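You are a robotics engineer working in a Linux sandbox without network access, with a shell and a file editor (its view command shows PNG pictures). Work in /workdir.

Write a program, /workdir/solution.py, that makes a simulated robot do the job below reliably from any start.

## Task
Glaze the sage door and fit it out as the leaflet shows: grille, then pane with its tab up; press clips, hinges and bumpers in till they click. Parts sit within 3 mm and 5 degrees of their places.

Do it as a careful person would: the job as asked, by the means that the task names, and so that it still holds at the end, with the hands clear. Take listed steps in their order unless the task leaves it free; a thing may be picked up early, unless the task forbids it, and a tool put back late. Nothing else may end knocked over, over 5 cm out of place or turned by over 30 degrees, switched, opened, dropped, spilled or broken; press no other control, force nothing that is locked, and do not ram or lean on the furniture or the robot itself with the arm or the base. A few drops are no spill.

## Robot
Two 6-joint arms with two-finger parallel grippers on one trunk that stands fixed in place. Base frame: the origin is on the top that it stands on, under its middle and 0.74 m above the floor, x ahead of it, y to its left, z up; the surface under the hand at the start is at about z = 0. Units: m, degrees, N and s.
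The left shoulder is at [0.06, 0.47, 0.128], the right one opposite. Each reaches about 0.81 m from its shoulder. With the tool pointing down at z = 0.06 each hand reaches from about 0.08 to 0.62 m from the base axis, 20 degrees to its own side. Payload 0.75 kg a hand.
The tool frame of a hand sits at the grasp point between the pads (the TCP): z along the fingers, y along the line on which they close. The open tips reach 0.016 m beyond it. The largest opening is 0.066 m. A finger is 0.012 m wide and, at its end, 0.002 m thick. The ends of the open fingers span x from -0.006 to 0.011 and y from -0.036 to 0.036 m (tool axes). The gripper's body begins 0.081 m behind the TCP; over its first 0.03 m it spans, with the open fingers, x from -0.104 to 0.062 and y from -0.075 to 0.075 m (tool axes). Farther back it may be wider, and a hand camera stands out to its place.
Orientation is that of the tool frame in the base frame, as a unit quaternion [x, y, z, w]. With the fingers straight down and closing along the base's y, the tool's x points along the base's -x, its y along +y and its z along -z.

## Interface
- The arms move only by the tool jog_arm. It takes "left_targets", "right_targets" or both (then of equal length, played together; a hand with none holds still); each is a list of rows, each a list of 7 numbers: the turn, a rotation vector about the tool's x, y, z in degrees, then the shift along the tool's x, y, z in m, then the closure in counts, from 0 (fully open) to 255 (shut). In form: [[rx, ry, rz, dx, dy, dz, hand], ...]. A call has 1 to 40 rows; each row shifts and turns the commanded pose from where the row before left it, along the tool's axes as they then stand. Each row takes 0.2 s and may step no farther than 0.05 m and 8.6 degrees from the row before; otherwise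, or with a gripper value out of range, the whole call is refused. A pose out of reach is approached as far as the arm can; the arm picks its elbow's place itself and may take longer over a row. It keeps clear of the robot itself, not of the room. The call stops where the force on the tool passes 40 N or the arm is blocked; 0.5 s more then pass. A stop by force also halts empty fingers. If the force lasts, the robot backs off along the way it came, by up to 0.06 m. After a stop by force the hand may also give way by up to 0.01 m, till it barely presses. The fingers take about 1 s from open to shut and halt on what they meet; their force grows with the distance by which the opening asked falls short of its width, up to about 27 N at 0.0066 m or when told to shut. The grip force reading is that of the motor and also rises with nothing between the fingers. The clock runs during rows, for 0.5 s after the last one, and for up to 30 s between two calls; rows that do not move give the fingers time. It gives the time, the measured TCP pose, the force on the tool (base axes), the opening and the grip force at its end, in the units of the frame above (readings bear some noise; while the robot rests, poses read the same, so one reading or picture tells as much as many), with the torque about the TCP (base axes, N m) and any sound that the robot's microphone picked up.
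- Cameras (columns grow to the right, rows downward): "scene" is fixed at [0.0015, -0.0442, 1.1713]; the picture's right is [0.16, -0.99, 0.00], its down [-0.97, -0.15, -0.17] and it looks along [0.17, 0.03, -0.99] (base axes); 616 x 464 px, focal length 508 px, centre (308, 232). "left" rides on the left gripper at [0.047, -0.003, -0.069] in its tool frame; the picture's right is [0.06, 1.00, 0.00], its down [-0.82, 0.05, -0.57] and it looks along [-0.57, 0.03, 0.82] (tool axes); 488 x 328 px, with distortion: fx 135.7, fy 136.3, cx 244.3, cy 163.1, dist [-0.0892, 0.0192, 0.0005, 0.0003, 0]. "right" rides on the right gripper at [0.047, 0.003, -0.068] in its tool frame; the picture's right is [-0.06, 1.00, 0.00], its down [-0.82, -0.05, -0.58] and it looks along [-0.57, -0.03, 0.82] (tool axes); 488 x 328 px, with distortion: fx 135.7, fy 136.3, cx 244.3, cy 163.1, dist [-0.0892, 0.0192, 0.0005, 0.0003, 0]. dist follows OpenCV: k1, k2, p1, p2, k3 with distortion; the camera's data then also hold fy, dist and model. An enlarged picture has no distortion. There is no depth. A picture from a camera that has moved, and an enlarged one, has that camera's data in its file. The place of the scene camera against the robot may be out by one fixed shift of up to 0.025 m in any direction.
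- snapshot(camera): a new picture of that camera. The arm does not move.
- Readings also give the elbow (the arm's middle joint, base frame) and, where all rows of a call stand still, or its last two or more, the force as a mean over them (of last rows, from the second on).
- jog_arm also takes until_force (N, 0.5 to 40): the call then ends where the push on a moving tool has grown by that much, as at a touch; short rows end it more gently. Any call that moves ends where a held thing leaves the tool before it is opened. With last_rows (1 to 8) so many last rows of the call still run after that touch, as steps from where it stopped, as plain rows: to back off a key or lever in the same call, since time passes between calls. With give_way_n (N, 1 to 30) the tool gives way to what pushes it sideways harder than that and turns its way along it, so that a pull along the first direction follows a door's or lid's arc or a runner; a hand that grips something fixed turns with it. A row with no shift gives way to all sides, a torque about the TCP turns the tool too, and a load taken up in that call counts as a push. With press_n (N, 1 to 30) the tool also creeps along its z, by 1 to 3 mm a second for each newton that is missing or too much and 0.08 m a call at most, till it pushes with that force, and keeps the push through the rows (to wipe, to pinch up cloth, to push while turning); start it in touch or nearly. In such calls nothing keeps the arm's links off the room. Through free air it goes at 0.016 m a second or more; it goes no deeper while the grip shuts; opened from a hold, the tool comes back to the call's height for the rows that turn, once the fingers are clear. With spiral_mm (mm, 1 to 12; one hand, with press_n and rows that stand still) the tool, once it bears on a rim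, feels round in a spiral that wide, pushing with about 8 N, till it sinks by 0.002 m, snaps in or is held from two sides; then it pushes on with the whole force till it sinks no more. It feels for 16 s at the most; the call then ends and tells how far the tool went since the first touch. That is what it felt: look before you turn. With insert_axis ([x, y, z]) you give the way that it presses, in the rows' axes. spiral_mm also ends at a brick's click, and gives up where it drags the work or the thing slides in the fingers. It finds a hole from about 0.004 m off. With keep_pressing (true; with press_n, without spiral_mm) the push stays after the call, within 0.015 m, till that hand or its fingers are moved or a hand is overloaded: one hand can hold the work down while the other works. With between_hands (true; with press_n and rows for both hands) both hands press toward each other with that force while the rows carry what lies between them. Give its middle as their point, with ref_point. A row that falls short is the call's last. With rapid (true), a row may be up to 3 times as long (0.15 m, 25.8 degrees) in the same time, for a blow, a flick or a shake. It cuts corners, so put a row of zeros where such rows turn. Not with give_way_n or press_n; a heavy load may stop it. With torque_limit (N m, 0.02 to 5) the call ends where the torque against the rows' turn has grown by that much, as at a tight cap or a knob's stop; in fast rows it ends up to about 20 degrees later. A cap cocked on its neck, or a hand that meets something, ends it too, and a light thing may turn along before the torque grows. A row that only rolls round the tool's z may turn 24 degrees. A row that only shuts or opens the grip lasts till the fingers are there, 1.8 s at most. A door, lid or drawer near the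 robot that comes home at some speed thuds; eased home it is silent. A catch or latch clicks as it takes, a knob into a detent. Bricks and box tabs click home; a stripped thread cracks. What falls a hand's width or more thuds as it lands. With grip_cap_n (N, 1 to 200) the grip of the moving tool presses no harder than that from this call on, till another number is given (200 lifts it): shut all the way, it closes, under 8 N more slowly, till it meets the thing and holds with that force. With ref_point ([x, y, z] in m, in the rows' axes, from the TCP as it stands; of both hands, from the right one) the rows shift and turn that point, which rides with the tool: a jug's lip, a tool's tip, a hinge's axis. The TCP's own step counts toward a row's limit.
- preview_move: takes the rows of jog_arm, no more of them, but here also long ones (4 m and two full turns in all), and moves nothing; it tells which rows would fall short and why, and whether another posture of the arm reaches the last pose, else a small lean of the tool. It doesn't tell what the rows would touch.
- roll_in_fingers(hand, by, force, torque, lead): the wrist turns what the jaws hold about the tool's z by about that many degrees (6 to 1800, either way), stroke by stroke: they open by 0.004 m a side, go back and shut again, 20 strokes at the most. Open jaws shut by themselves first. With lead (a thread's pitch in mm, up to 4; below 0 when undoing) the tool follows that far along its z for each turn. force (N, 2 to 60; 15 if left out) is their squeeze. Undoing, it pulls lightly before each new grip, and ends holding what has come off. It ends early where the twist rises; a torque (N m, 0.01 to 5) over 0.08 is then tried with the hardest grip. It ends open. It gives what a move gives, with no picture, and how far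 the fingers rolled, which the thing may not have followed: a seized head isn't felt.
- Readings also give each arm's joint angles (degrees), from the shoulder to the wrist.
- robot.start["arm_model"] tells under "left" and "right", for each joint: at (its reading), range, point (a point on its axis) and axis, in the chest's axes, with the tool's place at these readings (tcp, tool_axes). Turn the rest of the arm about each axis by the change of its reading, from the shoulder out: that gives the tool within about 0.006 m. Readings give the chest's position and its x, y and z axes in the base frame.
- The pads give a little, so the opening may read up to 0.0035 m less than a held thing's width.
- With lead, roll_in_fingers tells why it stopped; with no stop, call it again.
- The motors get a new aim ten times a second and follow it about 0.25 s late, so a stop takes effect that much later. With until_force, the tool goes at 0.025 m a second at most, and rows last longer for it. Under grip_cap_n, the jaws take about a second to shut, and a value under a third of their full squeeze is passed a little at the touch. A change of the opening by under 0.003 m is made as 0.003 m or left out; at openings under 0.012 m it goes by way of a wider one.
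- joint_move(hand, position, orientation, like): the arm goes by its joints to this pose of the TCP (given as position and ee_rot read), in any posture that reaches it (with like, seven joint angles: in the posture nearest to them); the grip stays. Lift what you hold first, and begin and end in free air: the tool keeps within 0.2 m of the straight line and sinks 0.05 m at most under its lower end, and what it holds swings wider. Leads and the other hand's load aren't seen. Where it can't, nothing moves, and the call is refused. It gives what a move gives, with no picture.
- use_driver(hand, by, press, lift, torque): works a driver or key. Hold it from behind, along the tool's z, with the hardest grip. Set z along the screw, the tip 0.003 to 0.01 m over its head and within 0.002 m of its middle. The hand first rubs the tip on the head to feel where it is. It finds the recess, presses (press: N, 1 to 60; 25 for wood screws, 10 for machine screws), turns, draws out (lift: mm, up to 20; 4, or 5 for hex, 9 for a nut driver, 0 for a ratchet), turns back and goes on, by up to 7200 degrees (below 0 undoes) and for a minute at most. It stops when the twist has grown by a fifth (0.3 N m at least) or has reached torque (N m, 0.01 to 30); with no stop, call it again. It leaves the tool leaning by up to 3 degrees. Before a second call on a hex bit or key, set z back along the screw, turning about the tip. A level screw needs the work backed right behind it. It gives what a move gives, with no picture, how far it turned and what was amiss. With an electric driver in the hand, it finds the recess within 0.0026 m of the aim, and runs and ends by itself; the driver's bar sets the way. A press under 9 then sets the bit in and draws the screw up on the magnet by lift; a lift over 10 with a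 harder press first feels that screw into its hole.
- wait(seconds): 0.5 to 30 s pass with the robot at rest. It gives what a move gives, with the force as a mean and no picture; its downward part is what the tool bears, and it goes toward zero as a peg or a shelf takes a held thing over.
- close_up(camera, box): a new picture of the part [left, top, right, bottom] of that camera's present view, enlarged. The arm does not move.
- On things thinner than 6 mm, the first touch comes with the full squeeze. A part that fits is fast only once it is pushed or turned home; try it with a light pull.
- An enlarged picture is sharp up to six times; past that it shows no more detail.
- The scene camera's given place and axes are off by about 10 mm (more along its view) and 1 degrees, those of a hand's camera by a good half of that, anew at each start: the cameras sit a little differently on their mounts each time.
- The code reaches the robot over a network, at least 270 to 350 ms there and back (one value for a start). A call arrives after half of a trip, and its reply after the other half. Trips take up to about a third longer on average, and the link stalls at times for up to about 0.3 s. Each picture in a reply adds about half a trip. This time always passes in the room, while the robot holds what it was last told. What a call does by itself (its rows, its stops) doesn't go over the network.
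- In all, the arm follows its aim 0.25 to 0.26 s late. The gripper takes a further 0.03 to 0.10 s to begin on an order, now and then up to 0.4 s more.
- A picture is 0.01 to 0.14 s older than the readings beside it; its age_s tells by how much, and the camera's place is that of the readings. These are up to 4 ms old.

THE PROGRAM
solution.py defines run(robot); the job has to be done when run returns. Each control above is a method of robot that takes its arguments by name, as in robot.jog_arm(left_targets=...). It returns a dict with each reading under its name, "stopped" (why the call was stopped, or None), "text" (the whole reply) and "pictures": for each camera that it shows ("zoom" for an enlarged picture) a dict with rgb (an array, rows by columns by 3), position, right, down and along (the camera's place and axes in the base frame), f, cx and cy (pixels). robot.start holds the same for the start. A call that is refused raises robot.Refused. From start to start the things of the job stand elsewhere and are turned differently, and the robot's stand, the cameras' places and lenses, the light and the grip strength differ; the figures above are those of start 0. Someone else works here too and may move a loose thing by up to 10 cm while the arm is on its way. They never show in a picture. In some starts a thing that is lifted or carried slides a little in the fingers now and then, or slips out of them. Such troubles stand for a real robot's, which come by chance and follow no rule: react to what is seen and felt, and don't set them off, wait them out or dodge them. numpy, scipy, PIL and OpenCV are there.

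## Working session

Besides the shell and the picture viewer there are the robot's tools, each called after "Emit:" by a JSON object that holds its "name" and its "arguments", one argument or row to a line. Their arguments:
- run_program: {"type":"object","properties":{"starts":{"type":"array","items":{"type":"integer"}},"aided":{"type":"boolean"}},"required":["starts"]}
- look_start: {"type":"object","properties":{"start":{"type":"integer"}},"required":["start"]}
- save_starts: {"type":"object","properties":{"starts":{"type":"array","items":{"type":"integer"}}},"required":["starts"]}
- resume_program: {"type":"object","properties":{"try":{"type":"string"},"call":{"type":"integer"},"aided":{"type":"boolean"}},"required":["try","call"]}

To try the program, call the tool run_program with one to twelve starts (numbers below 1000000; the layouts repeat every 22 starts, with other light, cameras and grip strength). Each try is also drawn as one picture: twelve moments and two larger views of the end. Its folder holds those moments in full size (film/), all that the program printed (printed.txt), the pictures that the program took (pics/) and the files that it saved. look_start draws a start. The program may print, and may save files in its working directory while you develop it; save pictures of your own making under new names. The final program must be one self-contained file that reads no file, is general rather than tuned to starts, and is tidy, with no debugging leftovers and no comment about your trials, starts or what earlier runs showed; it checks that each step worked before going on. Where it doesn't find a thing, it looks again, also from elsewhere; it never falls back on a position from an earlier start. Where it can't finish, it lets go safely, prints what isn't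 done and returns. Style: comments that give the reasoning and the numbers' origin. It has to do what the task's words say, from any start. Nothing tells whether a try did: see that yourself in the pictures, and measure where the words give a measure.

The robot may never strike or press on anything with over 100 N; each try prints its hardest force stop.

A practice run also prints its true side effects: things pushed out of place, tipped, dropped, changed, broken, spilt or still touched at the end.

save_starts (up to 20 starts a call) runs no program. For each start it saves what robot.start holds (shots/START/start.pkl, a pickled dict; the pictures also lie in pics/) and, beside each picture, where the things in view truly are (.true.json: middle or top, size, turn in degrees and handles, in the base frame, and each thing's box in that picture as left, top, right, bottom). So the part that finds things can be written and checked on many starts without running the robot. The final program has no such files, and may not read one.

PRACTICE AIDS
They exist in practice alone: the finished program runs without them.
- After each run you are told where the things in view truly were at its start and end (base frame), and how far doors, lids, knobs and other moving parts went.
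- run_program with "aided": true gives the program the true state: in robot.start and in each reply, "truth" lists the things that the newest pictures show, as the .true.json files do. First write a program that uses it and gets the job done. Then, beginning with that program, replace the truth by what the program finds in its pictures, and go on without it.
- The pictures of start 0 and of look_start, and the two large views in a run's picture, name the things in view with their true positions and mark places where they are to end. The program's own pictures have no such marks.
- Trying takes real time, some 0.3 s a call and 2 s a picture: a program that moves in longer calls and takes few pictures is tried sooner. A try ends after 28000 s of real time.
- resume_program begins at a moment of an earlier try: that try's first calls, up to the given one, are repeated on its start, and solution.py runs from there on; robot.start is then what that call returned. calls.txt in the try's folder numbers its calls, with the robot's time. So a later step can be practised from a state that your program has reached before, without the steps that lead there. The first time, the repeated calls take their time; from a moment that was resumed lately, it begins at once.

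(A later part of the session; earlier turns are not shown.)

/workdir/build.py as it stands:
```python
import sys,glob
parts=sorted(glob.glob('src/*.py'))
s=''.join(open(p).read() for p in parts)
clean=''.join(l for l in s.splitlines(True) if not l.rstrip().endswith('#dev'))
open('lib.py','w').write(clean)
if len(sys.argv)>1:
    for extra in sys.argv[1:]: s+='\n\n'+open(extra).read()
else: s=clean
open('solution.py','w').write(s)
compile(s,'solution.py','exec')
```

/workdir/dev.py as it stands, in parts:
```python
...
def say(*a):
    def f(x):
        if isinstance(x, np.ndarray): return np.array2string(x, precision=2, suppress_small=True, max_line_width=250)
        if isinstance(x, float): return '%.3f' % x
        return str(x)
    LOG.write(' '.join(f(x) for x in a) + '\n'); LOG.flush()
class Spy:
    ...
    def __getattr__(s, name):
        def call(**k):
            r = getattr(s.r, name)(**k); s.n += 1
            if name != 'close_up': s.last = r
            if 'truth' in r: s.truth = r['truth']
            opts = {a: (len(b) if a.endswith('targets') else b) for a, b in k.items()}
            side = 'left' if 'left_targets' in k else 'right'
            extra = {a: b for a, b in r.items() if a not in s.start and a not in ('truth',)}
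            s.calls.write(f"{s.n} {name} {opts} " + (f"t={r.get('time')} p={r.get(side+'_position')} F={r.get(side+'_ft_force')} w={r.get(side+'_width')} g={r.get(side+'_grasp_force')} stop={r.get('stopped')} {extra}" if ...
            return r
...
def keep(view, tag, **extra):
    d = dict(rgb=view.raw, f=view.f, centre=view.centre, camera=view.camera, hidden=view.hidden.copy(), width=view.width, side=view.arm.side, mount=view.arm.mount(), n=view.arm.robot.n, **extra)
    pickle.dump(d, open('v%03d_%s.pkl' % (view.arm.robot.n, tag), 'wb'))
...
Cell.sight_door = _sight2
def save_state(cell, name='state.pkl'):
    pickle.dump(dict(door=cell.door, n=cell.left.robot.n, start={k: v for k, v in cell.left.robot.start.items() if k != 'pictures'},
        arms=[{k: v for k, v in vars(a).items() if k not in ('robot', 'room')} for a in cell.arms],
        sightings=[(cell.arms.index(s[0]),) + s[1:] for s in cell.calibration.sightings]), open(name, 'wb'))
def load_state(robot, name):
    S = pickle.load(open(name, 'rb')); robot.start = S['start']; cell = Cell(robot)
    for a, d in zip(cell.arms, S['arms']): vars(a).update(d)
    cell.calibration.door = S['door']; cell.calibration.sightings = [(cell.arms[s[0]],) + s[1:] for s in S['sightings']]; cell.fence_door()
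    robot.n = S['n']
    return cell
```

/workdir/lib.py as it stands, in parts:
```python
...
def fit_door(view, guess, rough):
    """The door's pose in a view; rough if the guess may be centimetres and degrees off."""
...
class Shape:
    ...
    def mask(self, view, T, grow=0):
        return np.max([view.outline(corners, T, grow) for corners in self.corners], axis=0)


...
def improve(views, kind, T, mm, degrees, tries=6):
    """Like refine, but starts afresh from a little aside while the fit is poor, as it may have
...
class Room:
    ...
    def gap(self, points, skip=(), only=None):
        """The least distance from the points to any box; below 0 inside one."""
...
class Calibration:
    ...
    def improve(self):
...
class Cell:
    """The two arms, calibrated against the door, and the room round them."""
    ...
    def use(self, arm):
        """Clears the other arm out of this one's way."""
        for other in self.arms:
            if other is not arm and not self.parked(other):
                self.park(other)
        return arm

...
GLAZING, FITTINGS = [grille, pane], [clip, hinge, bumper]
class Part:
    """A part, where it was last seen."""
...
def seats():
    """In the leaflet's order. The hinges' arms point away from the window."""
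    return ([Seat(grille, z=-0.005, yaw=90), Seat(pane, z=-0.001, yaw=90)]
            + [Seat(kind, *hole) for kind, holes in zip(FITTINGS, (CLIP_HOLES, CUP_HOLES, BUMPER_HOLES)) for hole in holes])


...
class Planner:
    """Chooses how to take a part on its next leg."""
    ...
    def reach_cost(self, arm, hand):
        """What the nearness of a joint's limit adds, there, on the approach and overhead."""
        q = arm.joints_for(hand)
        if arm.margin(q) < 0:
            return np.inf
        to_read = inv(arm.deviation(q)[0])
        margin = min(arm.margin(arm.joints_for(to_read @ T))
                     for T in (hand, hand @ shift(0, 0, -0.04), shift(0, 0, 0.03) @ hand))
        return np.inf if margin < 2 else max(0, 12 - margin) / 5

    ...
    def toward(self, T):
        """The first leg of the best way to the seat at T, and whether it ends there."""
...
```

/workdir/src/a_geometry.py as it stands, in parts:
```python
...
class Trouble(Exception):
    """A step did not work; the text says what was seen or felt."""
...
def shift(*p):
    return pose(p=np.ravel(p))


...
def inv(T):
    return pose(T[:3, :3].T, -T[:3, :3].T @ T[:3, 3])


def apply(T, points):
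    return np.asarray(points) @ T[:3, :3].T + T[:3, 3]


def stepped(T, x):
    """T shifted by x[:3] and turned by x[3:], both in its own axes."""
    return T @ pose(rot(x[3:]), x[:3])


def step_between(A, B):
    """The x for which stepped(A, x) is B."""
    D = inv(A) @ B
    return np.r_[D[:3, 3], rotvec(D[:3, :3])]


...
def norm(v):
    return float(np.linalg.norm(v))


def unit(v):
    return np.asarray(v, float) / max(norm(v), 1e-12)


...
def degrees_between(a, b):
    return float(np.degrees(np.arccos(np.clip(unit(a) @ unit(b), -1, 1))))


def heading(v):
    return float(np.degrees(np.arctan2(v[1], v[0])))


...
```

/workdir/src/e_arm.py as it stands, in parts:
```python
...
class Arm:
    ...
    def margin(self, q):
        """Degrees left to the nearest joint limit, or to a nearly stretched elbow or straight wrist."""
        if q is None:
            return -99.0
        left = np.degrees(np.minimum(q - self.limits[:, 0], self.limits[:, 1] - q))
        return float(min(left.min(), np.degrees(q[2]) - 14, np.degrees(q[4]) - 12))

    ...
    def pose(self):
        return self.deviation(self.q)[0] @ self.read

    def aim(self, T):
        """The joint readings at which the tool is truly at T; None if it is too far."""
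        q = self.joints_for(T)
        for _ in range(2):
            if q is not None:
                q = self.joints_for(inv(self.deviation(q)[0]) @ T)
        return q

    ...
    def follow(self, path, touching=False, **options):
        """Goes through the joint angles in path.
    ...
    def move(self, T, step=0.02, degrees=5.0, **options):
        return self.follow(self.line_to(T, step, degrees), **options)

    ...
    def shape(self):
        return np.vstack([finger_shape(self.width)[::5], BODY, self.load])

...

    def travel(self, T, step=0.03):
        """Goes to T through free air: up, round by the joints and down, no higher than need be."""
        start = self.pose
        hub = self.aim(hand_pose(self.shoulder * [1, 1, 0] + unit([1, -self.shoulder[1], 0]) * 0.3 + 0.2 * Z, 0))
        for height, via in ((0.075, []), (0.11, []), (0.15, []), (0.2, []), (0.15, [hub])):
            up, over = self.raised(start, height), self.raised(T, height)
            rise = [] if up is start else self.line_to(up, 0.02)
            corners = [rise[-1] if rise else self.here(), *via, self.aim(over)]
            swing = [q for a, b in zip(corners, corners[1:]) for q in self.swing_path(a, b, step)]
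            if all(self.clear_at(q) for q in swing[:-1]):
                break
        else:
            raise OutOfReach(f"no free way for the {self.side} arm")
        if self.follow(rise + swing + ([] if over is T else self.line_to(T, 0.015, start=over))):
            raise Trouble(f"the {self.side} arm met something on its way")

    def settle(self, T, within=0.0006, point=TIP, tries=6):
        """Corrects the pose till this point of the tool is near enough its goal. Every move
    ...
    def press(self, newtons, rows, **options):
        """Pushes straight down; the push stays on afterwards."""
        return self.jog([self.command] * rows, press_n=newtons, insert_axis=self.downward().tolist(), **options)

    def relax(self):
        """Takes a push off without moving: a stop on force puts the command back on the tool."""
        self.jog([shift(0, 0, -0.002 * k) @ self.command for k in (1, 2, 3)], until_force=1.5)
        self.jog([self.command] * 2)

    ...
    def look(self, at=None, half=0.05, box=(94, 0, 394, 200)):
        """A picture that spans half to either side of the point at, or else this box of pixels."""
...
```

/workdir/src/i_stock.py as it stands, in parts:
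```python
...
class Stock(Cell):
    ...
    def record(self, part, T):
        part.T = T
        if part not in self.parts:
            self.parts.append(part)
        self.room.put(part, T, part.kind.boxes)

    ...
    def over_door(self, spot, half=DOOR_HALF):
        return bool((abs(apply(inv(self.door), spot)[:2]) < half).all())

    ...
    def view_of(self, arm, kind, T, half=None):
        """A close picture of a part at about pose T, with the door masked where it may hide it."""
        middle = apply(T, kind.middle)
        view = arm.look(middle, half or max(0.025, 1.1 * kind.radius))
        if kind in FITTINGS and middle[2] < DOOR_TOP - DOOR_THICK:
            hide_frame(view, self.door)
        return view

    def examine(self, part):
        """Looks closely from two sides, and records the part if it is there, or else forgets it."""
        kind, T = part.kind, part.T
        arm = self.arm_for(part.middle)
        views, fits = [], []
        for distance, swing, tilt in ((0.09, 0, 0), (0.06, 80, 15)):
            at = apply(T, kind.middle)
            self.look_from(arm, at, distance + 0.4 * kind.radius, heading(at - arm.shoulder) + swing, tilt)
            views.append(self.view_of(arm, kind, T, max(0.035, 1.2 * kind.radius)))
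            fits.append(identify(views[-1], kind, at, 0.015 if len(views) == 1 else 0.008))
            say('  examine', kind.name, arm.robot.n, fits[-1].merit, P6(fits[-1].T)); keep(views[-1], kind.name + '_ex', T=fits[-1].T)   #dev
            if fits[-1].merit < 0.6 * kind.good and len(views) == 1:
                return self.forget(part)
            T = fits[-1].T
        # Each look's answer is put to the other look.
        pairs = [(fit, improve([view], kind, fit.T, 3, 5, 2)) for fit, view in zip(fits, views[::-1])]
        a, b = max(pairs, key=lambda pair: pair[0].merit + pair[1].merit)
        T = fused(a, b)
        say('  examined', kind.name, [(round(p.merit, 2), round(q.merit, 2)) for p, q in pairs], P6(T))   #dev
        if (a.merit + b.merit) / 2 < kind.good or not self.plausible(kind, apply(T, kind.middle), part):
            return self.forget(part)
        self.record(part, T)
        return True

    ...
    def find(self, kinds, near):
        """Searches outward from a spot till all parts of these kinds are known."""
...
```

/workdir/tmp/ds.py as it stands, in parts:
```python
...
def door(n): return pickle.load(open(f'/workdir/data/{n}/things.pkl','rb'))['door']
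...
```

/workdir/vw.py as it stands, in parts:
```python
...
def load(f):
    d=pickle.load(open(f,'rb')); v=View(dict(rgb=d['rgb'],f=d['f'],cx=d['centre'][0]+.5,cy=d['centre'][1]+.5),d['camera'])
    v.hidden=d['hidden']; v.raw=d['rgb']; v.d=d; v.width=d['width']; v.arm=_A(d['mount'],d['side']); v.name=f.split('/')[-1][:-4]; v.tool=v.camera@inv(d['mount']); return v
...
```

```bash
cd /workdir && cat > src/k_hands.py <<'E'


# ---------------------------------------------------------------- handling a part

def up(height):
    return shift(0, 0, height)


class Carry:
    """One leg of a part's way: an arm picks it up, and puts it down or into its seat."""

    def __init__(self, cell, part, hold):
        self.cell, self.part, self.kind = cell, part, part.kind
        self.arm, self.grip, self.T = hold.arm, hold.grip, hold.T
        self.held = None                # the part's pose in the tool frame

    def approach(self):
        """Brings the open fingers round the part, looking at it on the way."""
        arm, kind, grip = self.cell.use(self.arm), self.kind, self.grip
        arm.grip(grip.opening, now=False)
        arm.travel(arm.backed(self.T @ grip.pose, 0.07))
        for mm, degrees, back in ((4, 4, 0.03), (1.5, 2, 0.008)):
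            view = self.cell.view_of(arm, kind, self.T)
            fit = improve([view], kind, self.T, mm, (degrees, degrees, degrees))
            say('  approach', arm.robot.n, fit.merit, D6(self.T, fit.T)); keep(view, kind.name + '_ap', T=fit.T)   #dev
            if fit.merit < 0.75 * kind.good:
                raise Trouble(f"the {kind.name} isn't where it was")
            self.T = shift(apply(fit.T, kind.middle) - apply(self.T, kind.middle)) @ self.T if kind.round and abs(self.T[2, 2]) == 1 else fit.T
            arm.move(arm.backed(self.T @ grip.pose, back), 0.012)
        hand = self.T @ grip.pose
        arm.settle(hand @ shift(0, 0, -0.008), 0.0012)
        for _ in range(2):
            arm.move(hand, 0.004, touching=True)
            miss = step_between(hand, arm.pose)
            say('  round it', arm.robot.n, D6(hand, arm.pose), arm.force)   #dev
            if norm(miss[:3]) < 0.0015:
                return
        if norm(miss[:3]) > 0.003:
            self.part.failed.append(hand)
            raise Trouble(f"something keeps the fingers from the {kind.name}")

    def pick(self):
        arm, kind, grip = self.arm, self.kind, self.grip
        self.approach()
        arm.grip(0)
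        say('  gripped', arm.robot.n, arm.width * 1e3, D6(self.T @ grip.pose, arm.pose))   #dev
        if not -0.004 < arm.width - grip.width < 0.002:
            self.part.failed.append(self.T @ grip.pose)
            raise Trouble(f"the fingers closed to {1000 * arm.width:.0f} mm on the {kind.name}")
        # The fingers centre the part and square it to themselves.
        x = step_between(self.T, arm.pose @ inv(grip.pose))
        self.held = inv(stepped(np.eye(4), x * [1, 0, 1, 0, 1, 0]) @ grip.pose)
        arm.load = apply(self.held, kind.body.points[::5])
        self.cell.room.boxes[self.part] = []
        start = arm.pose
        under_door = self.cell.room.gap(apply(up(0.012) @ start, arm.load), only=["door"]) < 0 and kind in FITTINGS
        if under_door:
            start = shift(unit(start[:3, 2] * [-1, -1, 0]) * 0.02 + 0.002 * Z) @ start
            arm.move(start, 0.005, touching=True)
        if arm.move(up(0.03) @ start, 0.008, touching=True):
            raise Trouble(f"the {kind.name} didn't come up")
        self.look_at_hold(2, 6)

    def look_at_hold(self, mm=1.0, degrees=3):
        """Finds how the part sits in the fingers. It can slide and turn only between their faces."""
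        arm, kind = self.arm, self.kind
        T = arm.pose @ self.held
        view = arm.look(apply(T, kind.middle), max(0.02, 0.9 * kind.radius))
        fit = improve([view], kind, arm.pose @ self.held, (mm, 0.3, mm), (0.7, degrees, 0.7))
        say('  in hand', arm.robot.n, fit.merit, fit.share, D6(arm.pose @ self.held, fit.T), 'w', arm.width * 1e3); keep(view, kind.name + '_ih', T=fit.T)   #dev
        if fit.merit < 0.6 * kind.good:
            raise Trouble(f"the {kind.name} isn't in the fingers as it was")
        self.held = inv(arm.pose) @ fit.T
        arm.load = apply(self.held, kind.body.points[::5])

    def release(self):
        """Opens the fingers and draws them back."""
        arm = self.arm
        arm.grip(self.grip.opening)
        if self.held is not None:
            self.cell.record(self.part, arm.pose @ self.held)
        self.held, arm.load = None, arm.load[:0]
        arm.move(arm.backed(arm.pose, 0.035), 0.008, touching=True)

    def put_down(self, T):
        arm = self.arm
        arm.travel(up(0.02) @ T @ inv(self.held))
        self.look_at_hold()
        arm.move(up(0.004) @ T @ inv(self.held), 0.008)
        arm.move(up(-0.0007) @ T @ inv(self.held), 0.002, touching=True)
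        say('  put', arm.robot.n, D6(T, arm.pose @ self.held))   #dev
        self.release()

    def locate(self, T):
        """Pose T of the door's frame as this arm sees it from here, for the door has some play."""
        arm, cell = self.arm, self.cell
        view = arm.look()
        cell.hide_parts(view, self.part)
        if self.held is not None:
            view.hidden |= self.kind.shape.mask(view, arm.pose @ self.held, 3)
        fit = fit_door(view, cell.door, False)
        say('  door', arm.robot.n, fit.share, fit.count, D6(T, fit.T @ inv(cell.door) @ T)); keep(view, 'door', T=fit.T)   #dev
        return fit.T @ inv(cell.door) @ T if fit.share > 0.5 and fit.count > 30 else T

    def height(self, T):
        return float((self.arm.pose @ self.held)[2, 3] - T[2, 3])

    def line_up(self, T):
        """Brings the part to 2 mm over the mouth of its seat. Returns the seat as seen from there."""
        arm, entry = self.arm, self.kind.entry
        arm.travel(up(entry + 0.015) @ T @ inv(self.held))
        self.look_at_hold()
        T = self.locate(T)
        hand = up(entry + 0.002) @ T @ inv(self.held)
        arm.move(up(0.004) @ hand, 0.008)
        arm.move(hand, 0.004)
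        ok = arm.settle(hand, 0.0005, self.held[:3, 3] - entry * self.held[:3, 2])
        say('  lined up', ok, arm.robot.n, D6(T, arm.pose @ self.held))   #dev
        return T
E
python3 - <<'E'
p='/workdir/src/e_arm.py'; s=open(p).read()
s=s.replace('''    def travel(self, T, step=0.03):''','''    def backed(self, T, distance):
        """T drawn back along the fingers, by less where the arm is too short or too folded for that."""
        for share in (1, 0.8, 0.6, 0.4):
            back = T @ shift(0, 0, -distance * share)
            if self.margin(self.aim(back)) > 0:
                break
        return back

    def travel(self, T, step=0.03):''')
open(p,'w').write(s)
p='/workdir/src/i_stock.py'; s=open(p).read()
s=s.replace('''    def examine(self, part):''','''    def hide_parts(self, view, but):
        for part in self.parts:
            if part is not but and part.kind is not grille and self.over_door(part.middle):
                if apply(inv(view.camera) @ part.T, part.kind.shape.points)[:, 2].min() > 0.005:
                    view.hidden |= part.kind.shape.mask(view, part.T, 2)

    def examine(self, part):''')
open(p,'w').write(s)
s=open('/workdir/dev.py').read()
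s=s.replace('''def save_state(cell, name='state.pkl'):
    pickle.dump(dict(door''','''def P6(T): return np.r_[T[:3,3]*1e3, heading(T[:3,0]), degrees_between(T[:3,2],Z), heading(T[:3,2])].round(1)
def D6(A,B): x=step_between(A,B); return np.r_[x[:3]*1e3,np.degrees(x[3:])]
def save_state(cell, name=None):
    n=cell.left.robot.n; name=name or 'state%d.pkl'%n; say('saved',name)
    pickle.dump(dict(parts=[(p.kind.name,p.T,p.seat and cell.seats.index(p.seat)) for p in getattr(cell,'parts',[])],door''')
s=s.replace("cell = Cell(robot)","cell = globals().get('Job', Stock)(robot)")
s=s.replace("    robot.n = S['n']\n","""    robot.n = S['n']
    for k,T,i in S.get('parts',[]):
        p=Part(globals()[k],T); cell.record(p,T)
        if i is not None: p.seat=cell.seats[i]; p.seat.part=p
""")
s=s.replace("""if a not in s.start and a not in ('truth',)}""","""if a not in s.start and a not in ('truth',)}
            if 'lick' in r.get('text','') or r.get('stopped') or 'press_n' in k: extra['text'] = [l for l in r['text'].splitlines() if not l.startswith(('left_','right_','chest','time'))]""")
open('/workdir/dev.py','w').write(s)
E
cat > exp7.py <<'E'
def run(robot):
    robot=Spy(robot)
    try:
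        cell=load_state(robot,'/workdir/data/22/state.pkl')
        cell.find(GLAZING,np.array([.35,.42,.01])); cell.find(FITTINGS,np.array([.3,-.25,.01])); save_state(cell)
        for p in cell.parts: say(p.kind.name,P6(p.T))
        for seat in cell.seats[:2]:
            part=[p for p in cell.parts if p.kind is seat.kind][0]
            cost,a,b,last=Planner(cell,part).toward(cell.door@seat.T)
            c=Carry(cell,part,a); c.pick(); T=c.line_up(b.T); arm=c.arm
            arm.move(up(-.002)@T@inv(c.held),.003,touching=True); say('down',D6(T,arm.pose@c.held),arm.force)
            c.release(); part.seat=seat; seat.part=part
            v=cell.view_of(arm,part.kind,T); f=improve([v],part.kind,T,2,2); say('after',f.merit,D6(T,f.T)); keep(v,part.kind.name+'_after',T=f.T)
            cell.record(part,cell.door@seat.T); save_state(cell)
    except Exception: say(traceback.format_exc()); print(traceback.format_exc()[-600:])
E
python3 build.py dev.py exp7.py; grep "saved at" data/22/log.txt; ls -l data | head -5
```

```text
saved at 53
total 0
lrwxrwxrwx 1 agent agent 19 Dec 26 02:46 22 -> ../runs/019_start22
lrwxrwxrwx 1 agent agent 19 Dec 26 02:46 23 -> ../runs/020_start23
lrwxrwxrwx 1 agent agent 19 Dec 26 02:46 24 -> ../runs/021_start24
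lrwxrwxrwx 1 agent agent 19 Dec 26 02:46 25 -> ../runs/020_start25
```

Emit:
{"name": "resume_program", "arguments": {
  "try": "019_start22",
  "call": 53
}}

```text
start 22: the program ran to its end; ended at 375 s after 115 calls; force stops 0; side effects: none; picture: runs/022_start22/film.png
truly, at the start (base frame, m): glazing grille middle [0.427, 0.325, 0.025], turned -13.0 degrees; acrylic pane middle [0.468, 0.496, 0.036], turned -13.0 degrees; glazing clip middle [0.406, -0.212, 0.009], turned -149.0 degrees; glazing clip middle [0.358, -0.326, 0.018], turned 125.0 degrees; glazing clip middle [0.144, -0.337, 0.009], turned -29.0 degrees; glazing clip middle [0.276, -0.511, 0.009], turned -132.0 degrees; press-in hinge middle [0.118, -0.236, 0.014], turned -55.0 degrees; press-in hinge middle [0.293, -0.413, 0.023], turned -46.0 degrees; stem bumper middle [0.178, -0.077, 0.006], turned 175.0 degrees; stem bumper middle [0.254, -0.235, 0.015], turned 174.0 degrees; sage door middle [0.335, -0.005, 0.04], turned -90.0 degrees; fittings board middle [0.321, -0.334, 0.014], turned -90.0 degrees; leaflet middle [0.635, -0.132, 0.133], turned -83.0 degrees
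truly, at the end (base frame, m): glazing grille middle [0.336, -0.005, 0.041], turned 90.0 degrees; acrylic pane middle [0.336, -0.004, 0.063], turned -90.0 degrees; glazing clip middle [0.406, -0.212, 0.009], turned -149.0 degrees; glazing clip middle [0.358, -0.326, 0.018], turned 125.0 degrees; glazing clip middle [0.144, -0.337, 0.009], turned -29.0 degrees; glazing clip middle [0.276, -0.511, 0.009], turned -132.0 degrees; press-in hinge middle [0.118, -0.236, 0.014], turned -55.0 degrees; press-in hinge middle [0.293, -0.413, 0.023], turned -46.0 degrees; stem bumper middle [0.178, -0.077, 0.006], turned 175.0 degrees; stem bumper middle [0.254, -0.235, 0.015], turned 174.0 degrees; sage door middle [0.335, -0.005, 0.04], turned -90.0 degrees; fittings board middle [0.321, -0.334, 0.014], turned -90.0 degrees; leaflet middle [0.635, -0.132, 0.133], turned -83.0 degrees; glazing rest middle [0.448, 0.41, 0.011], turned -103.0 degrees
```

```bash
cd /workdir && cut -c1-220 runs/022_start22/log.txt
```

```text
scan 56 [0.35 0.42 0.01] [('grille', np.float64(0.75), 428, 322, 30), ('pane', np.float64(0.89), 470, 493, 24)]
  examine pane 58 0.987 [469.9 492.7  24.7 166.4   1.1 168. ]
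  examine pane 60 1.000 [469.7 492.6  24.6 166.4   0.3 -59.5]
  examined pane [(0.99, 1.0), (1.0, 0.99)] [ 469.8  492.6   24.7  166.4    0.4 -176.7]
  examine grille 62 0.829 [428.2 321.8  29.8 166.4   0.2 -14.1]
  examine grille 64 0.943 [ 428.   321.7   29.4  166.3    0.1 -179.9]
  examined grille [(0.83, 0.94), (0.94, 0.82)] [428.1 321.7  29.6 166.3   0.  -79.2]
scan 67 [ 0.3  -0.25  0.01] [('clip', np.float64(0.83), 358, -329, 14), ('clip', np.float64(0.74), 406, -216, 8), ('hinge', np.float64(0.43), 371, -181, 29), ('hinge', np.float64(0.43), 352, -182, 31), ('bumper', np.floa
  examine clip 69 0.922 [ 357.3 -327.9   17.3   -0.     1.7 -159.7]
  examine clip 71 0.784 [ 357.1 -327.7   17.2   -7.1    2.5 -100.9]
  examined clip [(np.float64(0.92), np.float64(0.78)), (np.float64(0.78), np.float64(0.9))] [ 357.2 -327.8   17.3   -1.4    2.  -118.8]
  examine bumper 73 0.822 [ 253.1 -235.9   14.5   60.2   91.6 -107.2]
  examine bumper 75 0.822 [ 252.7 -235.4   13.4  102.5   91.4 -107.3]
  examined bumper [(np.float64(0.82), np.float64(0.82)), (np.float64(0.82), np.float64(0.83))] [ 253.  -235.8   14.1   91.1   91.6 -107.3]
  examine clip 77 0.920 [ 405.5 -214.8    8.1   -0.     1.7 -156.1]
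  examine clip 79 0.809 [ 405.6 -214.4    8.    -2.6    1.7 -101.1]
  examined clip [(np.float64(0.92), np.float64(0.81)), (np.float64(0.81), np.float64(0.94))] [ 405.6 -214.6    8.1   -3.     1.7 -127.5]
scan 81 [ 0.28 -0.24  0.01] [('clip', np.float64(0.8), 358, -329, 15), ('hinge', np.float64(0.39), 371, -187, 23), ('hinge', np.float64(0.41), 301, -182, 30)]
scan 83 [ 0.46 -0.24  0.01] [('hinge', np.float64(0.43), 475, -73, 11)]
scan 85 [ 0.28 -0.42  0.01] [('clip', np.float64(0.74), 274, -514, 7), ('hinge', np.float64(0.83), 274, -432, 23), ('hinge', np.float64(0.34), 202, -425, 17), ('bumper', np.float64(0.31), 267, -426, 12)]
  examine hinge 87 0.786 [ 274.3 -432.2   25.1   43.3   19.9   42.8]
  examine hinge 89 0.741 [ 274.  -431.8   25.    43.6   20.7   44.4]
  examined hinge [(0.79, 0.7), (0.74, 0.78)] [ 274.2 -432.    25.1   43.4   20.3   43.6]
  examine clip 91 0.940 [ 274.2 -512.7    7.5    0.     1.7  146.2]
  examine clip 93 0.847 [ 274.1 -512.     7.1   -2.2    3.1 -130.3]
  examined clip [(np.float64(0.94), np.float64(0.84)), (np.float64(0.85), np.float64(0.93))] [ 274.1 -512.4    7.4   -0.6    1.9 -153.2]
scan 95 [ 0.28 -0.06  0.01] [('hinge', np.float64(0.42), 391, -118, 31), ('hinge', np.float64(0.39), 278, -110, 57), ('hinge', np.float64(0.37), 278, -110, 57), ('bumper', np.float64(0.38), 181, -78, 12)]
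scan 97 [ 0.1  -0.24  0.01] [('clip', np.float64(0.78), 144, -340, 7), ('hinge', np.float64(0.86), 98, -252, 18), ('hinge', np.float64(0.42), 193, -248, 29), ('bumper', np.float64(0.34), 96, -237, 14), ('bumper', np.floa
  examine hinge 99 0.764 [  98.6 -251.7   16.5   35.5   20.8   31. ]
  examine hinge 101 0.686 [  98.5 -251.7   16.3   34.8   21.3   27.4]
  examined hinge [(0.76, 0.75), (0.69, 0.75)] [  98.4 -251.6   16.3   35.3   21.1   33.9]
  examine clip 103 0.894 [ 143.2 -339.1    8.3    0.     2.3 -117.1]
  examine clip 105 0.864 [ 143.2 -338.9    7.5   -0.     0.5  -47.4]
  examined clip [(np.float64(0.89), np.float64(0.92)), (np.float64(0.86), np.float64(0.89))] [ 143.3 -339.     7.8   -0.7    1.4 -121.4]
scan 107 [ 0.46 -0.42  0.01] []
scan 109 [ 0.46 -0.06  0.01] []
scan 111 [ 0.1  -0.42  0.01] []
scan 113 [ 0.1  -0.06  0.01] [('bumper', np.float64(0.6), 178, -74, 12)]
  examine bumper 115 0.735 [ 178.4  -80.2    5.7 -124.    91.8   85.7]
  examine bumper 117 0.540 [ 177.3  -79.8    4.1 -154.4   91.6   85.9]
  examined bumper [(np.float64(0.74), np.float64(0.54)), (np.float64(0.54), np.float64(0.66))] [ 178.1  -80.1    5.5 -124.8   91.7   85.7]
saved state117.pkl
pane [ 469.8  492.6   24.7  166.4    0.4 -176.7]
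grille [428.1 321.7  29.6 166.3   0.  -79.2]
clip [ 357.2 -327.8   17.3   -1.4    2.  -118.8]
bumper [ 253.  -235.8   14.1   91.1   91.6 -107.3]
clip [ 405.6 -214.6    8.1   -3.     1.7 -127.5]
hinge [ 274.2 -432.    25.1   43.4   20.3   43.6]
clip [ 274.1 -512.4    7.4   -0.6    1.9 -153.2]
hinge [  98.4 -251.6   16.3   35.3   21.1   33.9]
clip [ 143.3 -339.     7.8   -0.7    1.4 -121.4]
bumper [ 178.1  -80.1    5.5 -124.8   91.7   85.7]
  approach 120 0.983 [-0.2   0.13  0.04 -0.13  0.06 -0.01]
  approach 122 0.987 [ 0.28  0.12 -0.08 -0.1  -0.06  0.02]
  round it 124 [-0.91 -0.01 -0.9  -0.17 -0.22  0.23] [0.4 0.6 0. ]
  gripped 125 13.100 [-0.83 -0.13 -0.89 -0.05 -0.23  0.23]
  in hand 127 0.908 0.908 [-0.27 -0.08 -0.22  0.06 -0.23  0.23] w 13.100
  in hand 129 0.955 0.955 [ 0.14  0.23 -0.03  0.08 -0.03 -0.03] w 13.100
  door 130 0.815 22 [-0.2   0.16 -0.18 -0.04 -0.01 -0.01]
  lined up False 138 [ 0.75 -0.09 10.23 -0.11 -0.54 -0.09]
down [-0.67 -0.29  1.3  -0.27  0.11 -0.11] [-1.4  2.7 -0.3]
after 0.985 [-0.81 -0.5  -0.02 -0.01 -0.07  0.  ]
saved state142.pkl
  approach 144 0.922 [-0.27  0.04  0.77  0.15 -0.13  0.  ]
  approach 146 0.851 [-0.17 -0.31  0.01  0.24 -0.24  0.1 ]
  round it 150 [ 0.07  0.21  0.38 -0.34  0.08 -0.34] [-1.   0.7 -0.4]
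  gripped 151 1.000 [ 0.14  0.51  0.29 -0.46  0.09 -0.12]
  in hand 153 0.909 0.909 [-0.03  0.04 -0.19  0.06  0.12  0.21] w 1.000
  in hand 155 0.838 0.838 [-0.04  0.02  0.05 -0.1  -0.21 -0.14] w 1.000
  door 156 0.943 133 [-0.16  0.17 -0.04 -0.09  0.08 -0.01]
  lined up False 164 [ 0.88 -0.55  3.46  0.04 -0.53  0.06]
down [ 0.71 -0.58  2.82 -0.28  0.12  0.05] [ 0.3 -1.7  4.9]
after 0.936 [ 0.74 -0.91  2.89 -2.02 -0.17  0.06]
saved state168.pkl
```

```bash
cd /workdir && sed -n '/^12[4-9]\|^13[0-9]\|^14[01]\|^15[1-9]\|^16/p' runs/022_start22/mycalls.txt | cut -c1-200
```

```text
124 jog_arm {'left_targets': 5} t=299.0 p=[0.4312, 0.3243, 0.0384] F=[0.4, 0.6, 0.0] w=0.0336 g=0.1 stop=None {"left joints allow a turn about the tool's z of": [180.0, -160.0], 'pictures': {}}
125 jog_arm {'left_targets': 1} t=300.4 p=[0.4311, 0.3242, 0.0384] F=[0.1, -0.6, 0.0] w=0.0131 g=30.4 stop=None {'left_mean force': [0.06, -0.26, 0.0], 'right_mean force': [0.36, -0.12, -0.62], "left 
126 jog_arm {'left_targets': 6} t=302.5 p=[0.4297, 0.3241, 0.0641] F=[-0.1, -0.4, -2.4] w=0.0131 g=29.7 stop=None {"left joints allow a turn about the tool's z of": [180.0, -160.0], 'pictures': {}}
127 close_up {'camera': 'left', 'box': [26, 0, 472, 300]} 
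128 jog_arm {'left_targets': 30} t=310.0 p=[0.3357, 0.0032, 0.0702] F=[1.3, -2.1, -0.8] w=0.0131 g=29.5 stop=None {"left joints allow a turn about the tool's z of": [320.0, -20.0], 'pictures': {}}
129 close_up {'camera': 'left', 'box': [26, 0, 472, 300]} 
130 close_up {'camera': 'left', 'box': [94, 0, 394, 200]} 
131 jog_arm {'left_targets': 3} t=312.4 p=[0.3361, 0.0023, 0.0656] F=[1.9, -3.3, 0.5] w=0.0131 g=30.5 stop=None {"left joints allow a turn about the tool's z of": [320.0, -20.0], 'pictures': {}}
132 jog_arm {'left_targets': 3} t=313.8 p=[0.3362, 0.0015, 0.0639] F=[1.7, -3.8, 1.8] w=0.0131 g=30.2 stop=None {"left joints allow a turn about the tool's z of": [320.0, -20.0], 'pictures': {}}
133 jog_arm {'left_targets': 3} t=315.2 p=[0.3354, 0.0025, 0.0627] F=[-1.1, 2.0, -2.5] w=0.0131 g=30.2 stop=None {"left joints allow a turn about the tool's z of": [320.0, -20.0], 'pictures': {}}
134 jog_arm {'left_targets': 3} t=316.6 p=[0.3359, 0.0025, 0.063] F=[-1.6, 3.2, -1.6] w=0.0131 g=30.4 stop=None {"left joints allow a turn about the tool's z of": [320.0, -20.0], 'pictures': {}}
135 jog_arm {'left_targets': 3} t=318.1 p=[0.3356, 0.0024, 0.0633] F=[0.3, -0.7, -1.1] w=0.0131 g=29.8 stop=None {"left joints allow a turn about the tool's z of": [320.0, -20.0], 'pictures': {}}
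136 jog_arm {'left_targets': 3} t=319.6 p=[0.3358, 0.0019, 0.063] F=[-0.3, 0.9, -2.3] w=0.0131 g=30.0 stop=None {"left joints allow a turn about the tool's z of": [320.0, -20.0], 'pictures': {}}
137 jog_arm {'left_targets': 3} t=321.1 p=[0.3355, 0.0014, 0.0639] F=[2.1, -3.6, 0.3] w=0.0131 g=30.1 stop=None {"left joints allow a turn about the tool's z of": [320.0, -20.0], 'pictures': {}}
138 jog_arm {'left_targets': 3} t=322.6 p=[0.3356, 0.0019, 0.0637] F=[2.9, -5.8, -0.2] w=0.0131 g=29.9 stop=None {"left joints allow a turn about the tool's z of": [320.0, -20.0], 'pictures': {}}
139 jog_arm {'left_targets': 7} t=324.8 p=[0.3358, 0.0006, 0.0547] F=[-1.4, 2.7, -0.3] w=0.0131 g=30.0 stop=None {"left joints allow a turn about the tool's z of": [320.0, -20.0], 'pictures': {}}
140 jog_arm {'left_targets': 1} t=326.2 p=[0.3356, 0.0009, 0.0548] F=[-1.0, 4.4, -0.3] w=0.0339 g=0.1 stop=None {'left_mean force': [-2.23, 3.38, -0.55], 'right_mean force': [0.06, 0.12, 0.27], "left 
141 jog_arm {'left_targets': 7} t=328.4 p=[0.3369, 0.0013, 0.0846] F=[0.2, -0.2, -1.5] w=0.0339 g=0.0 stop=None {"left joints allow a turn about the tool's z of": [320.0, -20.0], 'pictures': {}}
151 jog_arm {'left_targets': 1} t=344.9 p=[0.4651, 0.496, 0.0493] F=[-0.6, -0.6, 0.5] w=0.001 g=29.9 stop=None {'left_mean force': [-0.51, -0.26, 0.1], 'right_mean force': [-0.07, -0.24, -0.08], "left
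152 jog_arm {'left_targets': 6} t=346.9 p=[0.4628, 0.4953, 0.073] F=[-0.7, 0.0, -2.9] w=0.001 g=30.1 stop=None {"left joints allow a turn about the tool's z of": [330.0, -10.0], 'pictures': {}}
153 close_up {'camera': 'left', 'box': [185, 107, 313, 194]} 
154 jog_arm {'left_targets': 39} t=356.1 p=[0.3368, 0.0008, 0.0857] F=[-0.8, 0.1, -1.3] w=0.001 g=30.5 stop=None {"left joints allow a turn about the tool's z of": [320.0, -20.0], 'pictures': {}}
155 close_up {'camera': 'left', 'box': [185, 107, 313, 194]} 
156 close_up {'camera': 'left', 'box': [94, 0, 394, 200]} 
157 jog_arm {'left_targets': 3} t=358.4 p=[0.3366, 0.0002, 0.077] F=[0.0, -1.1, 0.6] w=0.001 g=29.5 stop=None {"left joints allow a turn about the tool's z of": [320.0, -20.0], 'pictures': {}}
158 jog_arm {'left_targets': 3} t=359.8 p=[0.3371, -0.0004, 0.0748] F=[0.2, -4.3, 4.1] w=0.001 g=29.9 stop=None {"left joints allow a turn about the tool's z of": [320.0, -20.0], 'pictures': {}}
159 jog_arm {'left_targets': 3} t=361.2 p=[0.3371, -0.0003, 0.0748] F=[1.2, -2.6, 1.5] w=0.001 g=30.2 stop=None {"left joints allow a turn about the tool's z of": [320.0, -20.0], 'pictures': {}}
160 jog_arm {'left_targets': 3} t=362.6 p=[0.3368, 0.0001, 0.075] F=[-0.1, 0.1, -0.6] w=0.001 g=29.9 stop=None {"left joints allow a turn about the tool's z of": [320.0, -20.0], 'pictures': {}}
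161 jog_arm {'left_targets': 3} t=364.1 p=[0.3367, 0.0002, 0.0751] F=[-1.7, -0.1, 0.1] w=0.001 g=30.3 stop=None {"left joints allow a turn about the tool's z of": [320.0, -20.0], 'pictures': {}}
162 jog_arm {'left_targets': 3} t=365.5 p=[0.3365, 0.0003, 0.0753] F=[1.3, -2.8, -0.9] w=0.001 g=29.8 stop=None {"left joints allow a turn about the tool's z of": [320.0, -20.0], 'pictures': {}}
163 jog_arm {'left_targets': 3} t=366.9 p=[0.3359, 0.0007, 0.0754] F=[0.5, -0.9, -0.9] w=0.001 g=29.8 stop=None {"left joints allow a turn about the tool's z of": [320.0, -20.0], 'pictures': {}}
164 jog_arm {'left_targets': 3} t=368.3 p=[0.3358, 0.0007, 0.0756] F=[4.0, -6.5, 0.3] w=0.001 g=29.8 stop=None {"left joints allow a turn about the tool's z of": [320.0, -20.0], 'pictures': {}}
165 jog_arm {'left_targets': 4} t=369.9 p=[0.3357, 0.0008, 0.0749] F=[0.3, -1.7, 4.9] w=0.001 g=30.0 stop=None {"left joints allow a turn about the tool's z of": [320.0, -20.0], 'pictures': {}}
166 jog_arm {'left_targets': 1} t=371.8 p=[0.3367, 0.0002, 0.076] F=[0.8, -3.3, 1.3] w=0.0211 g=0.0 stop=None {'left_mean force': [0.68, -1.56, 0.33], 'right_mean force': [0.08, 0.28, -0.12], "left jo
167 jog_arm {'left_targets': 7} t=374.0 p=[0.3356, 0.0011, 0.105] F=[0.6, -0.4, -0.3] w=0.0211 g=0.0 stop=None {"left joints allow a turn about the tool's z of": [320.0, -20.0], 'pictures': {}}
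168 close_up {'camera': 'left', 'box': [188, 89, 310, 172]} 
```

```bash
cd /workdir && cat > solution.py <<'E'
def run(robot):
    def show(r): print([l for l in r['text'].splitlines() if not l.startswith(('right_','chest','left_joint','left_elbow','left joints','right joints'))], list(k for k in r if not k.startswith(('left','right'))))
    r=robot.jog_arm(left_targets=[[0,0,0,0,0,0,255]]*3,press_n=8,spiral_mm=4); show(r)
    r=robot.jog_arm(left_targets=[[0,0,0,0,0,0,255]]*3); show(r)
    r=robot.jog_arm(left_targets=[[0,0,0,0,0,0,170]]*3); show(r)
    r=robot.jog_arm(left_targets=[[0,0,0,0,0,-.02,170]]*3)
E
tail -5 runs/022_start22/calls.txt | cut -c1-150
```

```text
164 368.3 s jog_arm
165 369.9 s jog_arm
166 371.8 s jog_arm
167 374.0 s jog_arm
168 374.3 s close_up
```

Emit:
{"name": "resume_program", "arguments": {
  "try": "022_start22",
  "call": 165
}}

```text
start 22: the program ran to its end; ended at 393 s after 4 calls; force stops 0; side effects: none; picture: runs/023_start22/film.png
truly, at the start (base frame, m): glazing grille middle [0.427, 0.325, 0.025], turned -13.0 degrees; acrylic pane middle [0.468, 0.496, 0.036], turned -13.0 degrees; glazing clip middle [0.406, -0.212, 0.009], turned -149.0 degrees; glazing clip middle [0.358, -0.326, 0.018], turned 125.0 degrees; glazing clip middle [0.144, -0.337, 0.009], turned -29.0 degrees; glazing clip middle [0.276, -0.511, 0.009], turned -132.0 degrees; press-in hinge middle [0.118, -0.236, 0.014], turned -55.0 degrees; press-in hinge middle [0.293, -0.413, 0.023], turned -46.0 degrees; stem bumper middle [0.178, -0.077, 0.006], turned 175.0 degrees; stem bumper middle [0.254, -0.235, 0.015], turned 174.0 degrees; sage door middle [0.335, -0.005, 0.04], turned -90.0 degrees; fittings board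 middle [0.321, -0.334, 0.014], turned -90.0 degrees; leaflet middle [0.635, -0.132, 0.133], turned -83.0 degrees
truly, at the end (base frame, m): glazing grille middle [0.335, -0.006, 0.041], turned 90.0 degrees; acrylic pane middle [0.334, -0.006, 0.06], turned -90.0 degrees; glazing clip middle [0.406, -0.212, 0.009], turned -149.0 degrees; glazing clip middle [0.358, -0.326, 0.018], turned 125.0 degrees; glazing clip middle [0.144, -0.337, 0.009], turned -29.0 degrees; glazing clip middle [0.276, -0.511, 0.009], turned -132.0 degrees; press-in hinge middle [0.118, -0.236, 0.014], turned -55.0 degrees; press-in hinge middle [0.293, -0.413, 0.023], turned -46.0 degrees; stem bumper middle [0.254, -0.235, 0.015], turned 174.0 degrees; sage door middle [0.335, -0.006, 0.04], turned -90.0 degrees; fittings board middle [0.321, -0.334, 0.014], turned -90.0 degrees; leaflet middle [0.635, -0.132, 0.133], turned -83.0 degrees; glazing rest middle [0.448, 0.41, 0.011], turned -103.0 degrees
['time: 386.7', 'left_position: [0.3347, -0.0011, 0.0719]', 'left_ee_rot: [0.708, -0.707, 0.006, 0.01]', 'left_ft_force: [1.9, -5.8, 6.2]', 'left_mean force: [0.42, 0.8, 7.81]', 'left_moment: [-0.11, 0.06, -0.03]', 'left_width: 0.001', 'left_grasp_force: 29.5', 'the left tool went since the first touch: [-0.0002, -0.002, -0.0008]'] ['stopped', 'text', 'time', 'the left tool went since the first touch', 'chest position', 'chest axes', 'pictures']
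['time: 388.2', 'left_position: [0.3347, -0.001, 0.0719]', 'left_ee_rot: [0.708, -0.706, 0.006, 0.01]', 'left_ft_force: [2.6, -4.6, 5.0]', 'left_mean force: [2.41, -5.16, 5.85]', 'left_moment: [-0.19, 0.04, 0.0]', 'left_width: 0.001', 'left_grasp_force: 29.8'] ['stopped', 'text', 'time', 'chest position', 'chest axes', 'pictures']
['time: 390.9', 'left_position: [0.3338, 0.0001, 0.0732]', 'left_ee_rot: [0.708, -0.706, 0.001, 0.009]', 'left_ft_force: [-2.3, 3.4, -0.1]', 'left_mean force: [-2.01, 3.51, -0.68]', 'left_moment: [-0.08, 0.0, 0.02]', 'left_width: 0.0221', 'left_grasp_force: 0.1'] ['stopped', 'text', 'time', 'chest position', 'chest axes', 'pictures']
```

```bash
cd /workdir && python3 - <<'E'
p='/workdir/src/e_arm.py'; s=open(p).read()
s=s.replace('''        if self.follow(rise + swing''','''        self.doubt += 3 * bool(len(self.load))          # a load sags by up to 5 mm, depending on the posture
        if self.follow(rise + swing''')
open(p,'w').write(s)
E
cat > exp7.py <<'E'
def run(robot):
    robot=Spy(robot)
    try:
        cell=load_state(robot,'/workdir/runs/022_start22/state142.pkl')
        for seat in cell.seats[1:4]+cell.seats[6:]:
          for k in range(3):
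            free=[p for p in cell.parts if p.kind is seat.kind and not p.seat]
            plans=[(Planner(cell,p).toward(cell.door@seat.T),p) for p in free]
            (cost,a,b,last),part=min(plans,key=lambda p:p[0][0])
            say('LEG',seat.kind.name,cost,last)
            if a is None: break
            c=Carry(cell,part,a); c.pick(); arm=c.arm
            if not last:
                c.put_down(b.T); say('ex',cell.examine(part)); save_state(cell); continue
            T=c.line_up(b.T); e=part.kind.entry
            arm.move(up(e-.006 if part.kind in FITTINGS else -.005)@T@inv(c.held),.003,touching=True); say('down',robot.n,D6(T,arm.pose@c.held),arm.force)
            if c.height(T)>(e-.0025 if part.kind in FITTINGS else .0012):
                arm.press(8,3,spiral_mm=4); say('spiral',robot.n,D6(T,arm.pose@c.held),arm.force)
            if part.kind in FITTINGS:
                for f in (10,16,22,28):
                    arm.press(f,6); say('press',f,robot.n,D6(T,arm.pose@c.held),arm.force,arm.heard)
            arm.relax(); say('relaxed',D6(T,arm.pose@c.held),arm.force)
            c.release(); part.seat=seat; seat.part=part
            v=cell.view_of(arm,part.kind,T); f=improve([v],part.kind,T,2,2); say('after',f.merit,D6(T,f.T)); keep(v,part.kind.name+'_after',T=f.T)
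            cell.record(part,cell.door@seat.T); save_state(cell); break
    except Exception: say(traceback.format_exc()); print(traceback.format_exc()[-600:])
E
python3 build.py dev.py exp7.py
```

```text
(no output)
```

Emit:
{"name": "resume_program", "arguments": {
  "try": "022_start22",
  "call": 142
}}

```text
start 22: the program ran to its end; ended at 528 s after 105 calls; force stops 0; side effects: gd hinge2 is still touched; picture: runs/024_start22/film.png
truly, at the start (base frame, m): glazing grille middle [0.427, 0.325, 0.025], turned -13.0 degrees; acrylic pane middle [0.468, 0.496, 0.036], turned -13.0 degrees; glazing clip middle [0.406, -0.212, 0.009], turned -149.0 degrees; glazing clip middle [0.358, -0.326, 0.018], turned 125.0 degrees; glazing clip middle [0.144, -0.337, 0.009], turned -29.0 degrees; glazing clip middle [0.276, -0.511, 0.009], turned -132.0 degrees; press-in hinge middle [0.118, -0.236, 0.014], turned -55.0 degrees; press-in hinge middle [0.293, -0.413, 0.023], turned -46.0 degrees; stem bumper middle [0.178, -0.077, 0.006], turned 175.0 degrees; stem bumper middle [0.254, -0.235, 0.015], turned 174.0 degrees; sage door middle [0.335, -0.005, 0.04], turned -90.0 degrees; fittings board middle [0.321, -0.334, 0.014], turned -90.0 degrees; leaflet middle [0.635, -0.132, 0.133], turned -83.0 degrees
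truly, at the end (base frame, m): glazing grille middle [0.337, -0.004, 0.041], turned 90.0 degrees; acrylic pane middle [0.336, -0.004, 0.06], turned -90.0 degrees; glazing clip middle [0.336, 0.12, 0.051], turned -165.0 degrees; glazing clip middle [0.415, -0.004, 0.05], turned -72.0 degrees; glazing clip middle [0.144, -0.337, 0.009], turned -29.0 degrees; glazing clip middle [0.276, -0.511, 0.009], turned -132.0 degrees; press-in hinge middle [0.118, -0.236, 0.014], turned -55.0 degrees; press-in hinge middle [0.295, -0.416, 0.024], turned -59.0 degrees; stem bumper middle [0.178, -0.077, 0.006], turned 175.0 degrees; fittings board middle [0.321, -0.334, 0.014], turned -90.0 degrees; glazing rest middle [0.448, 0.41, 0.011], turned -103.0 degrees; sage door middle [0.336, -0.004, 0.04], turned -90.0 degrees; leaflet middle [0.635, -0.132, 0.133], turned -83.0 degrees
Traceback (most recent call last):
  File "solution.py", line 1675, in run
    c=Carry(cell,part,a); c.pick(); arm=c.arm
                          ~~~~~~^^
  File "solution.py", line 1533, in pick
    self.approach()
    ~~~~~~~~~~~~~^^
  File "solution.py", line 1529, in approach
    raise Trouble(f"something keeps the fingers from the {kind.name}")
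<run_path>.Trouble: something keeps the fingers from the hinge
```

```bash
cd /workdir && cut -c1-170 runs/024_start22/log.txt; grep -n "lick" runs/024_start22/mycalls.txt | cut -c1-500 | head -5
```

```text
LEG pane 0.000 True
  approach 144 0.931 [-0.24 -0.03  0.83  0.17 -0.28  0.  ]
  approach 146 0.907 [-0.36 -0.16 -0.09  0.14 -0.07  0.06]
  round it 153 [ 0.18  0.26 -1.58 -0.06  0.25 -0.16] [0.9 0.7 0.1]
  round it 154 [-0.28  0.47 -1.18 -0.2   0.04 -0.04] [-0.6 -0.4 -0.6]
  gripped 155 1.000 [-0.04  0.61 -1.17 -0.2   0.03 -0.04]
  in hand 157 0.924 0.924 [ 0.03  0.05 -0.11  0.07  0.12  0.21] w 1.000
  in hand 159 0.891 0.891 [-0.06  0.03  0.04 -0.14  0.01 -0.17] w 1.000
  door 160 0.966 141 [-0.07  0.11 -0.05 -0.08  0.03  0.02]
  lined up False 168 [ 0.81 -0.05  5.07 -0.17 -0.37  0.01]
down 169 [ 0.19 -0.53  0.2  -0.17  0.11 -0.09] [ 0.   2.1 -1.5]
relaxed [-0.01 -0.73  0.2  -0.17  0.11 -0.01] [ 0.34 -1.05  2.67]
after 0.931 [-0.22 -0.54 -0.04 -0.07 -0.06  0.  ]
saved state174.pkl
LEG clip 0.031 True
  approach 177 0.938 [ 0.11 -0.15  0.18 -0.37 -1.95  0.  ]
  approach 179 0.896 [-0.11 -0.11 -0.13 -0.35 -2.3   0.24]
  round it 181 [ 0.17 -0.42  0.53 -0.15  0.02 -0.13] [-1.4 -0.8  0.1]
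  gripped 182 22.100 [ 0.66 -0.73  0.46 -0.03  0.25 -0.12]
  in hand 184 0.669 0.884 [ 0.29 -0.06 -0.11 -0.04 -3.27  0.17] w 22.100
  in hand 186 0.485 0.791 [-0.12  0.01  0.01  0.22  2.46  0.15] w 22.100
  door 187 0.915 195 [-0.45 -0.15  0.34  0.06 -0.08 -0.  ]
  lined up True 191 [ 0.06  0.13 11.18  0.13 -0.04  0.11]
down 192 [ 0.53 -0.16  0.55 -0.01 -0.05 -0.02] [3.7 5.1 1.8]
press 10 193 [ 0.24 -0.63  0.17 -0.59  0.12  0.07] [0.75 1.13 8.44] 
press 16 194 [ 0.12 -1.49 -0.22 -1.22  0.39 -0.07] [-1.59 -2.29 14.8 ] 
press 22 195 [-0.03 -1.62 -1.   -1.57  0.58  0.21] [-5.1  -6.31 20.26] snap 
press 28 196 [-0.03 -1.72 -1.13 -1.82  0.79  0.25] [ -8.46 -10.62  28.09] snap 
relaxed [ 0.01 -1.53 -0.83 -1.94  0.77  0.27] [-1.37 -1.09 -0.45]
after 0.720 [-0.07 -1.3  -0.28 -0.6  -1.43 -0.29]
saved state201.pkl
LEG clip 0.500 True
  approach 204 0.886 [ 0.16 -0.21 -0.13 -0.58 -0.07 -0.  ]
  approach 206 0.765 [-0.22  0.23  0.45  2.64  0.43 -0.  ]
  round it 209 [ 1.12  1.05 -0.2  -0.48  0.31 -0.18] [ 1.7 -0.1  0.8]
  round it 210 [ 0.74  0.35  0.51  0.02  0.3  -0.17] [-1.2 -0.7  0.1]
  gripped 211 22.100 [ 0.75  0.45  0.51  0.02  0.3  -0.17]
  in hand 213 0.415 0.795 [ 0.03  0.02 -0.   -0.27 -1.57  0.  ] w 22.100
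  in hand 215 0.431 0.800 [ 0.04 -0.19  0.33 -1.41  0.33 -0.04] w 22.100
  door 216 0.954 145 [-1.18  0.9   0.21 -0.03 -0.05  0.18]
  lined up True 223 [-0.27  0.2  10.06  0.12  0.    0.06]
down 224 [-0.07 -0.19  7.75  0.28  0.34  0.02] [-5.  -8.7 -1. ]
spiral 225 [-3.38 -0.97  4.73  0.44  1.34  0.  ] [-0.63 -2.03  8.83]
press 10 226 [-3.7  -0.89  4.58  0.65  1.74 -0.16] [-1.13 -3.5   9.4 ] snap 
press 16 227 [-4.4  -0.54  4.27  0.9   2.33 -0.15] [-3.32 -8.21 14.37] snap 
press 22 228 [-5.96 -0.29  3.38  1.34  3.22  0.01] [ -5.4  -13.22  18.61] snap 
press 28 229 [-8.95 -0.04  0.86  1.49  4.24 -0.11] [ -6.68 -16.18  25.16] snap 
relaxed [-8.96 -0.1   1.46  1.65  4.41 -0.12] [-1.87 -2.92 -1.36]
after 0.777 [ 0.68 -0.33  1.17 -1.06 -3.1  -0.  ]
saved state234.pkl
LEG hinge 4.318 False
  approach 236 0.778 [ 0.21 -0.18 -0.45  0.1   0.1   0.01]
  approach 238 0.681 [-0.    0.14  0.17  0.6   0.18  0.42]
  round it 246 [-5.91  1.75  9.47 -0.54 -2.18 -0.51] [0.4 0.8 1.2]
  round it 247 [-4.47  2.96 11.38 -0.77 -1.76  0.04] [ 0.  -0.4  1.3]
Traceback (most recent call last):
  File "solution.py", line 1675, in run
    c=Carry(cell,part,a); c.pick(); arm=c.arm
                          ~~~~~~^^
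  File "solution.py", line 1533, in pick
    self.approach()
    ~~~~~~~~~~~~~^^
  File "solution.py", line 1529, in approach
    raise Trouble(f"something keeps the fingers from the {kind.name}")
<run_path>.Trouble: something keeps the fingers from the hinge
```

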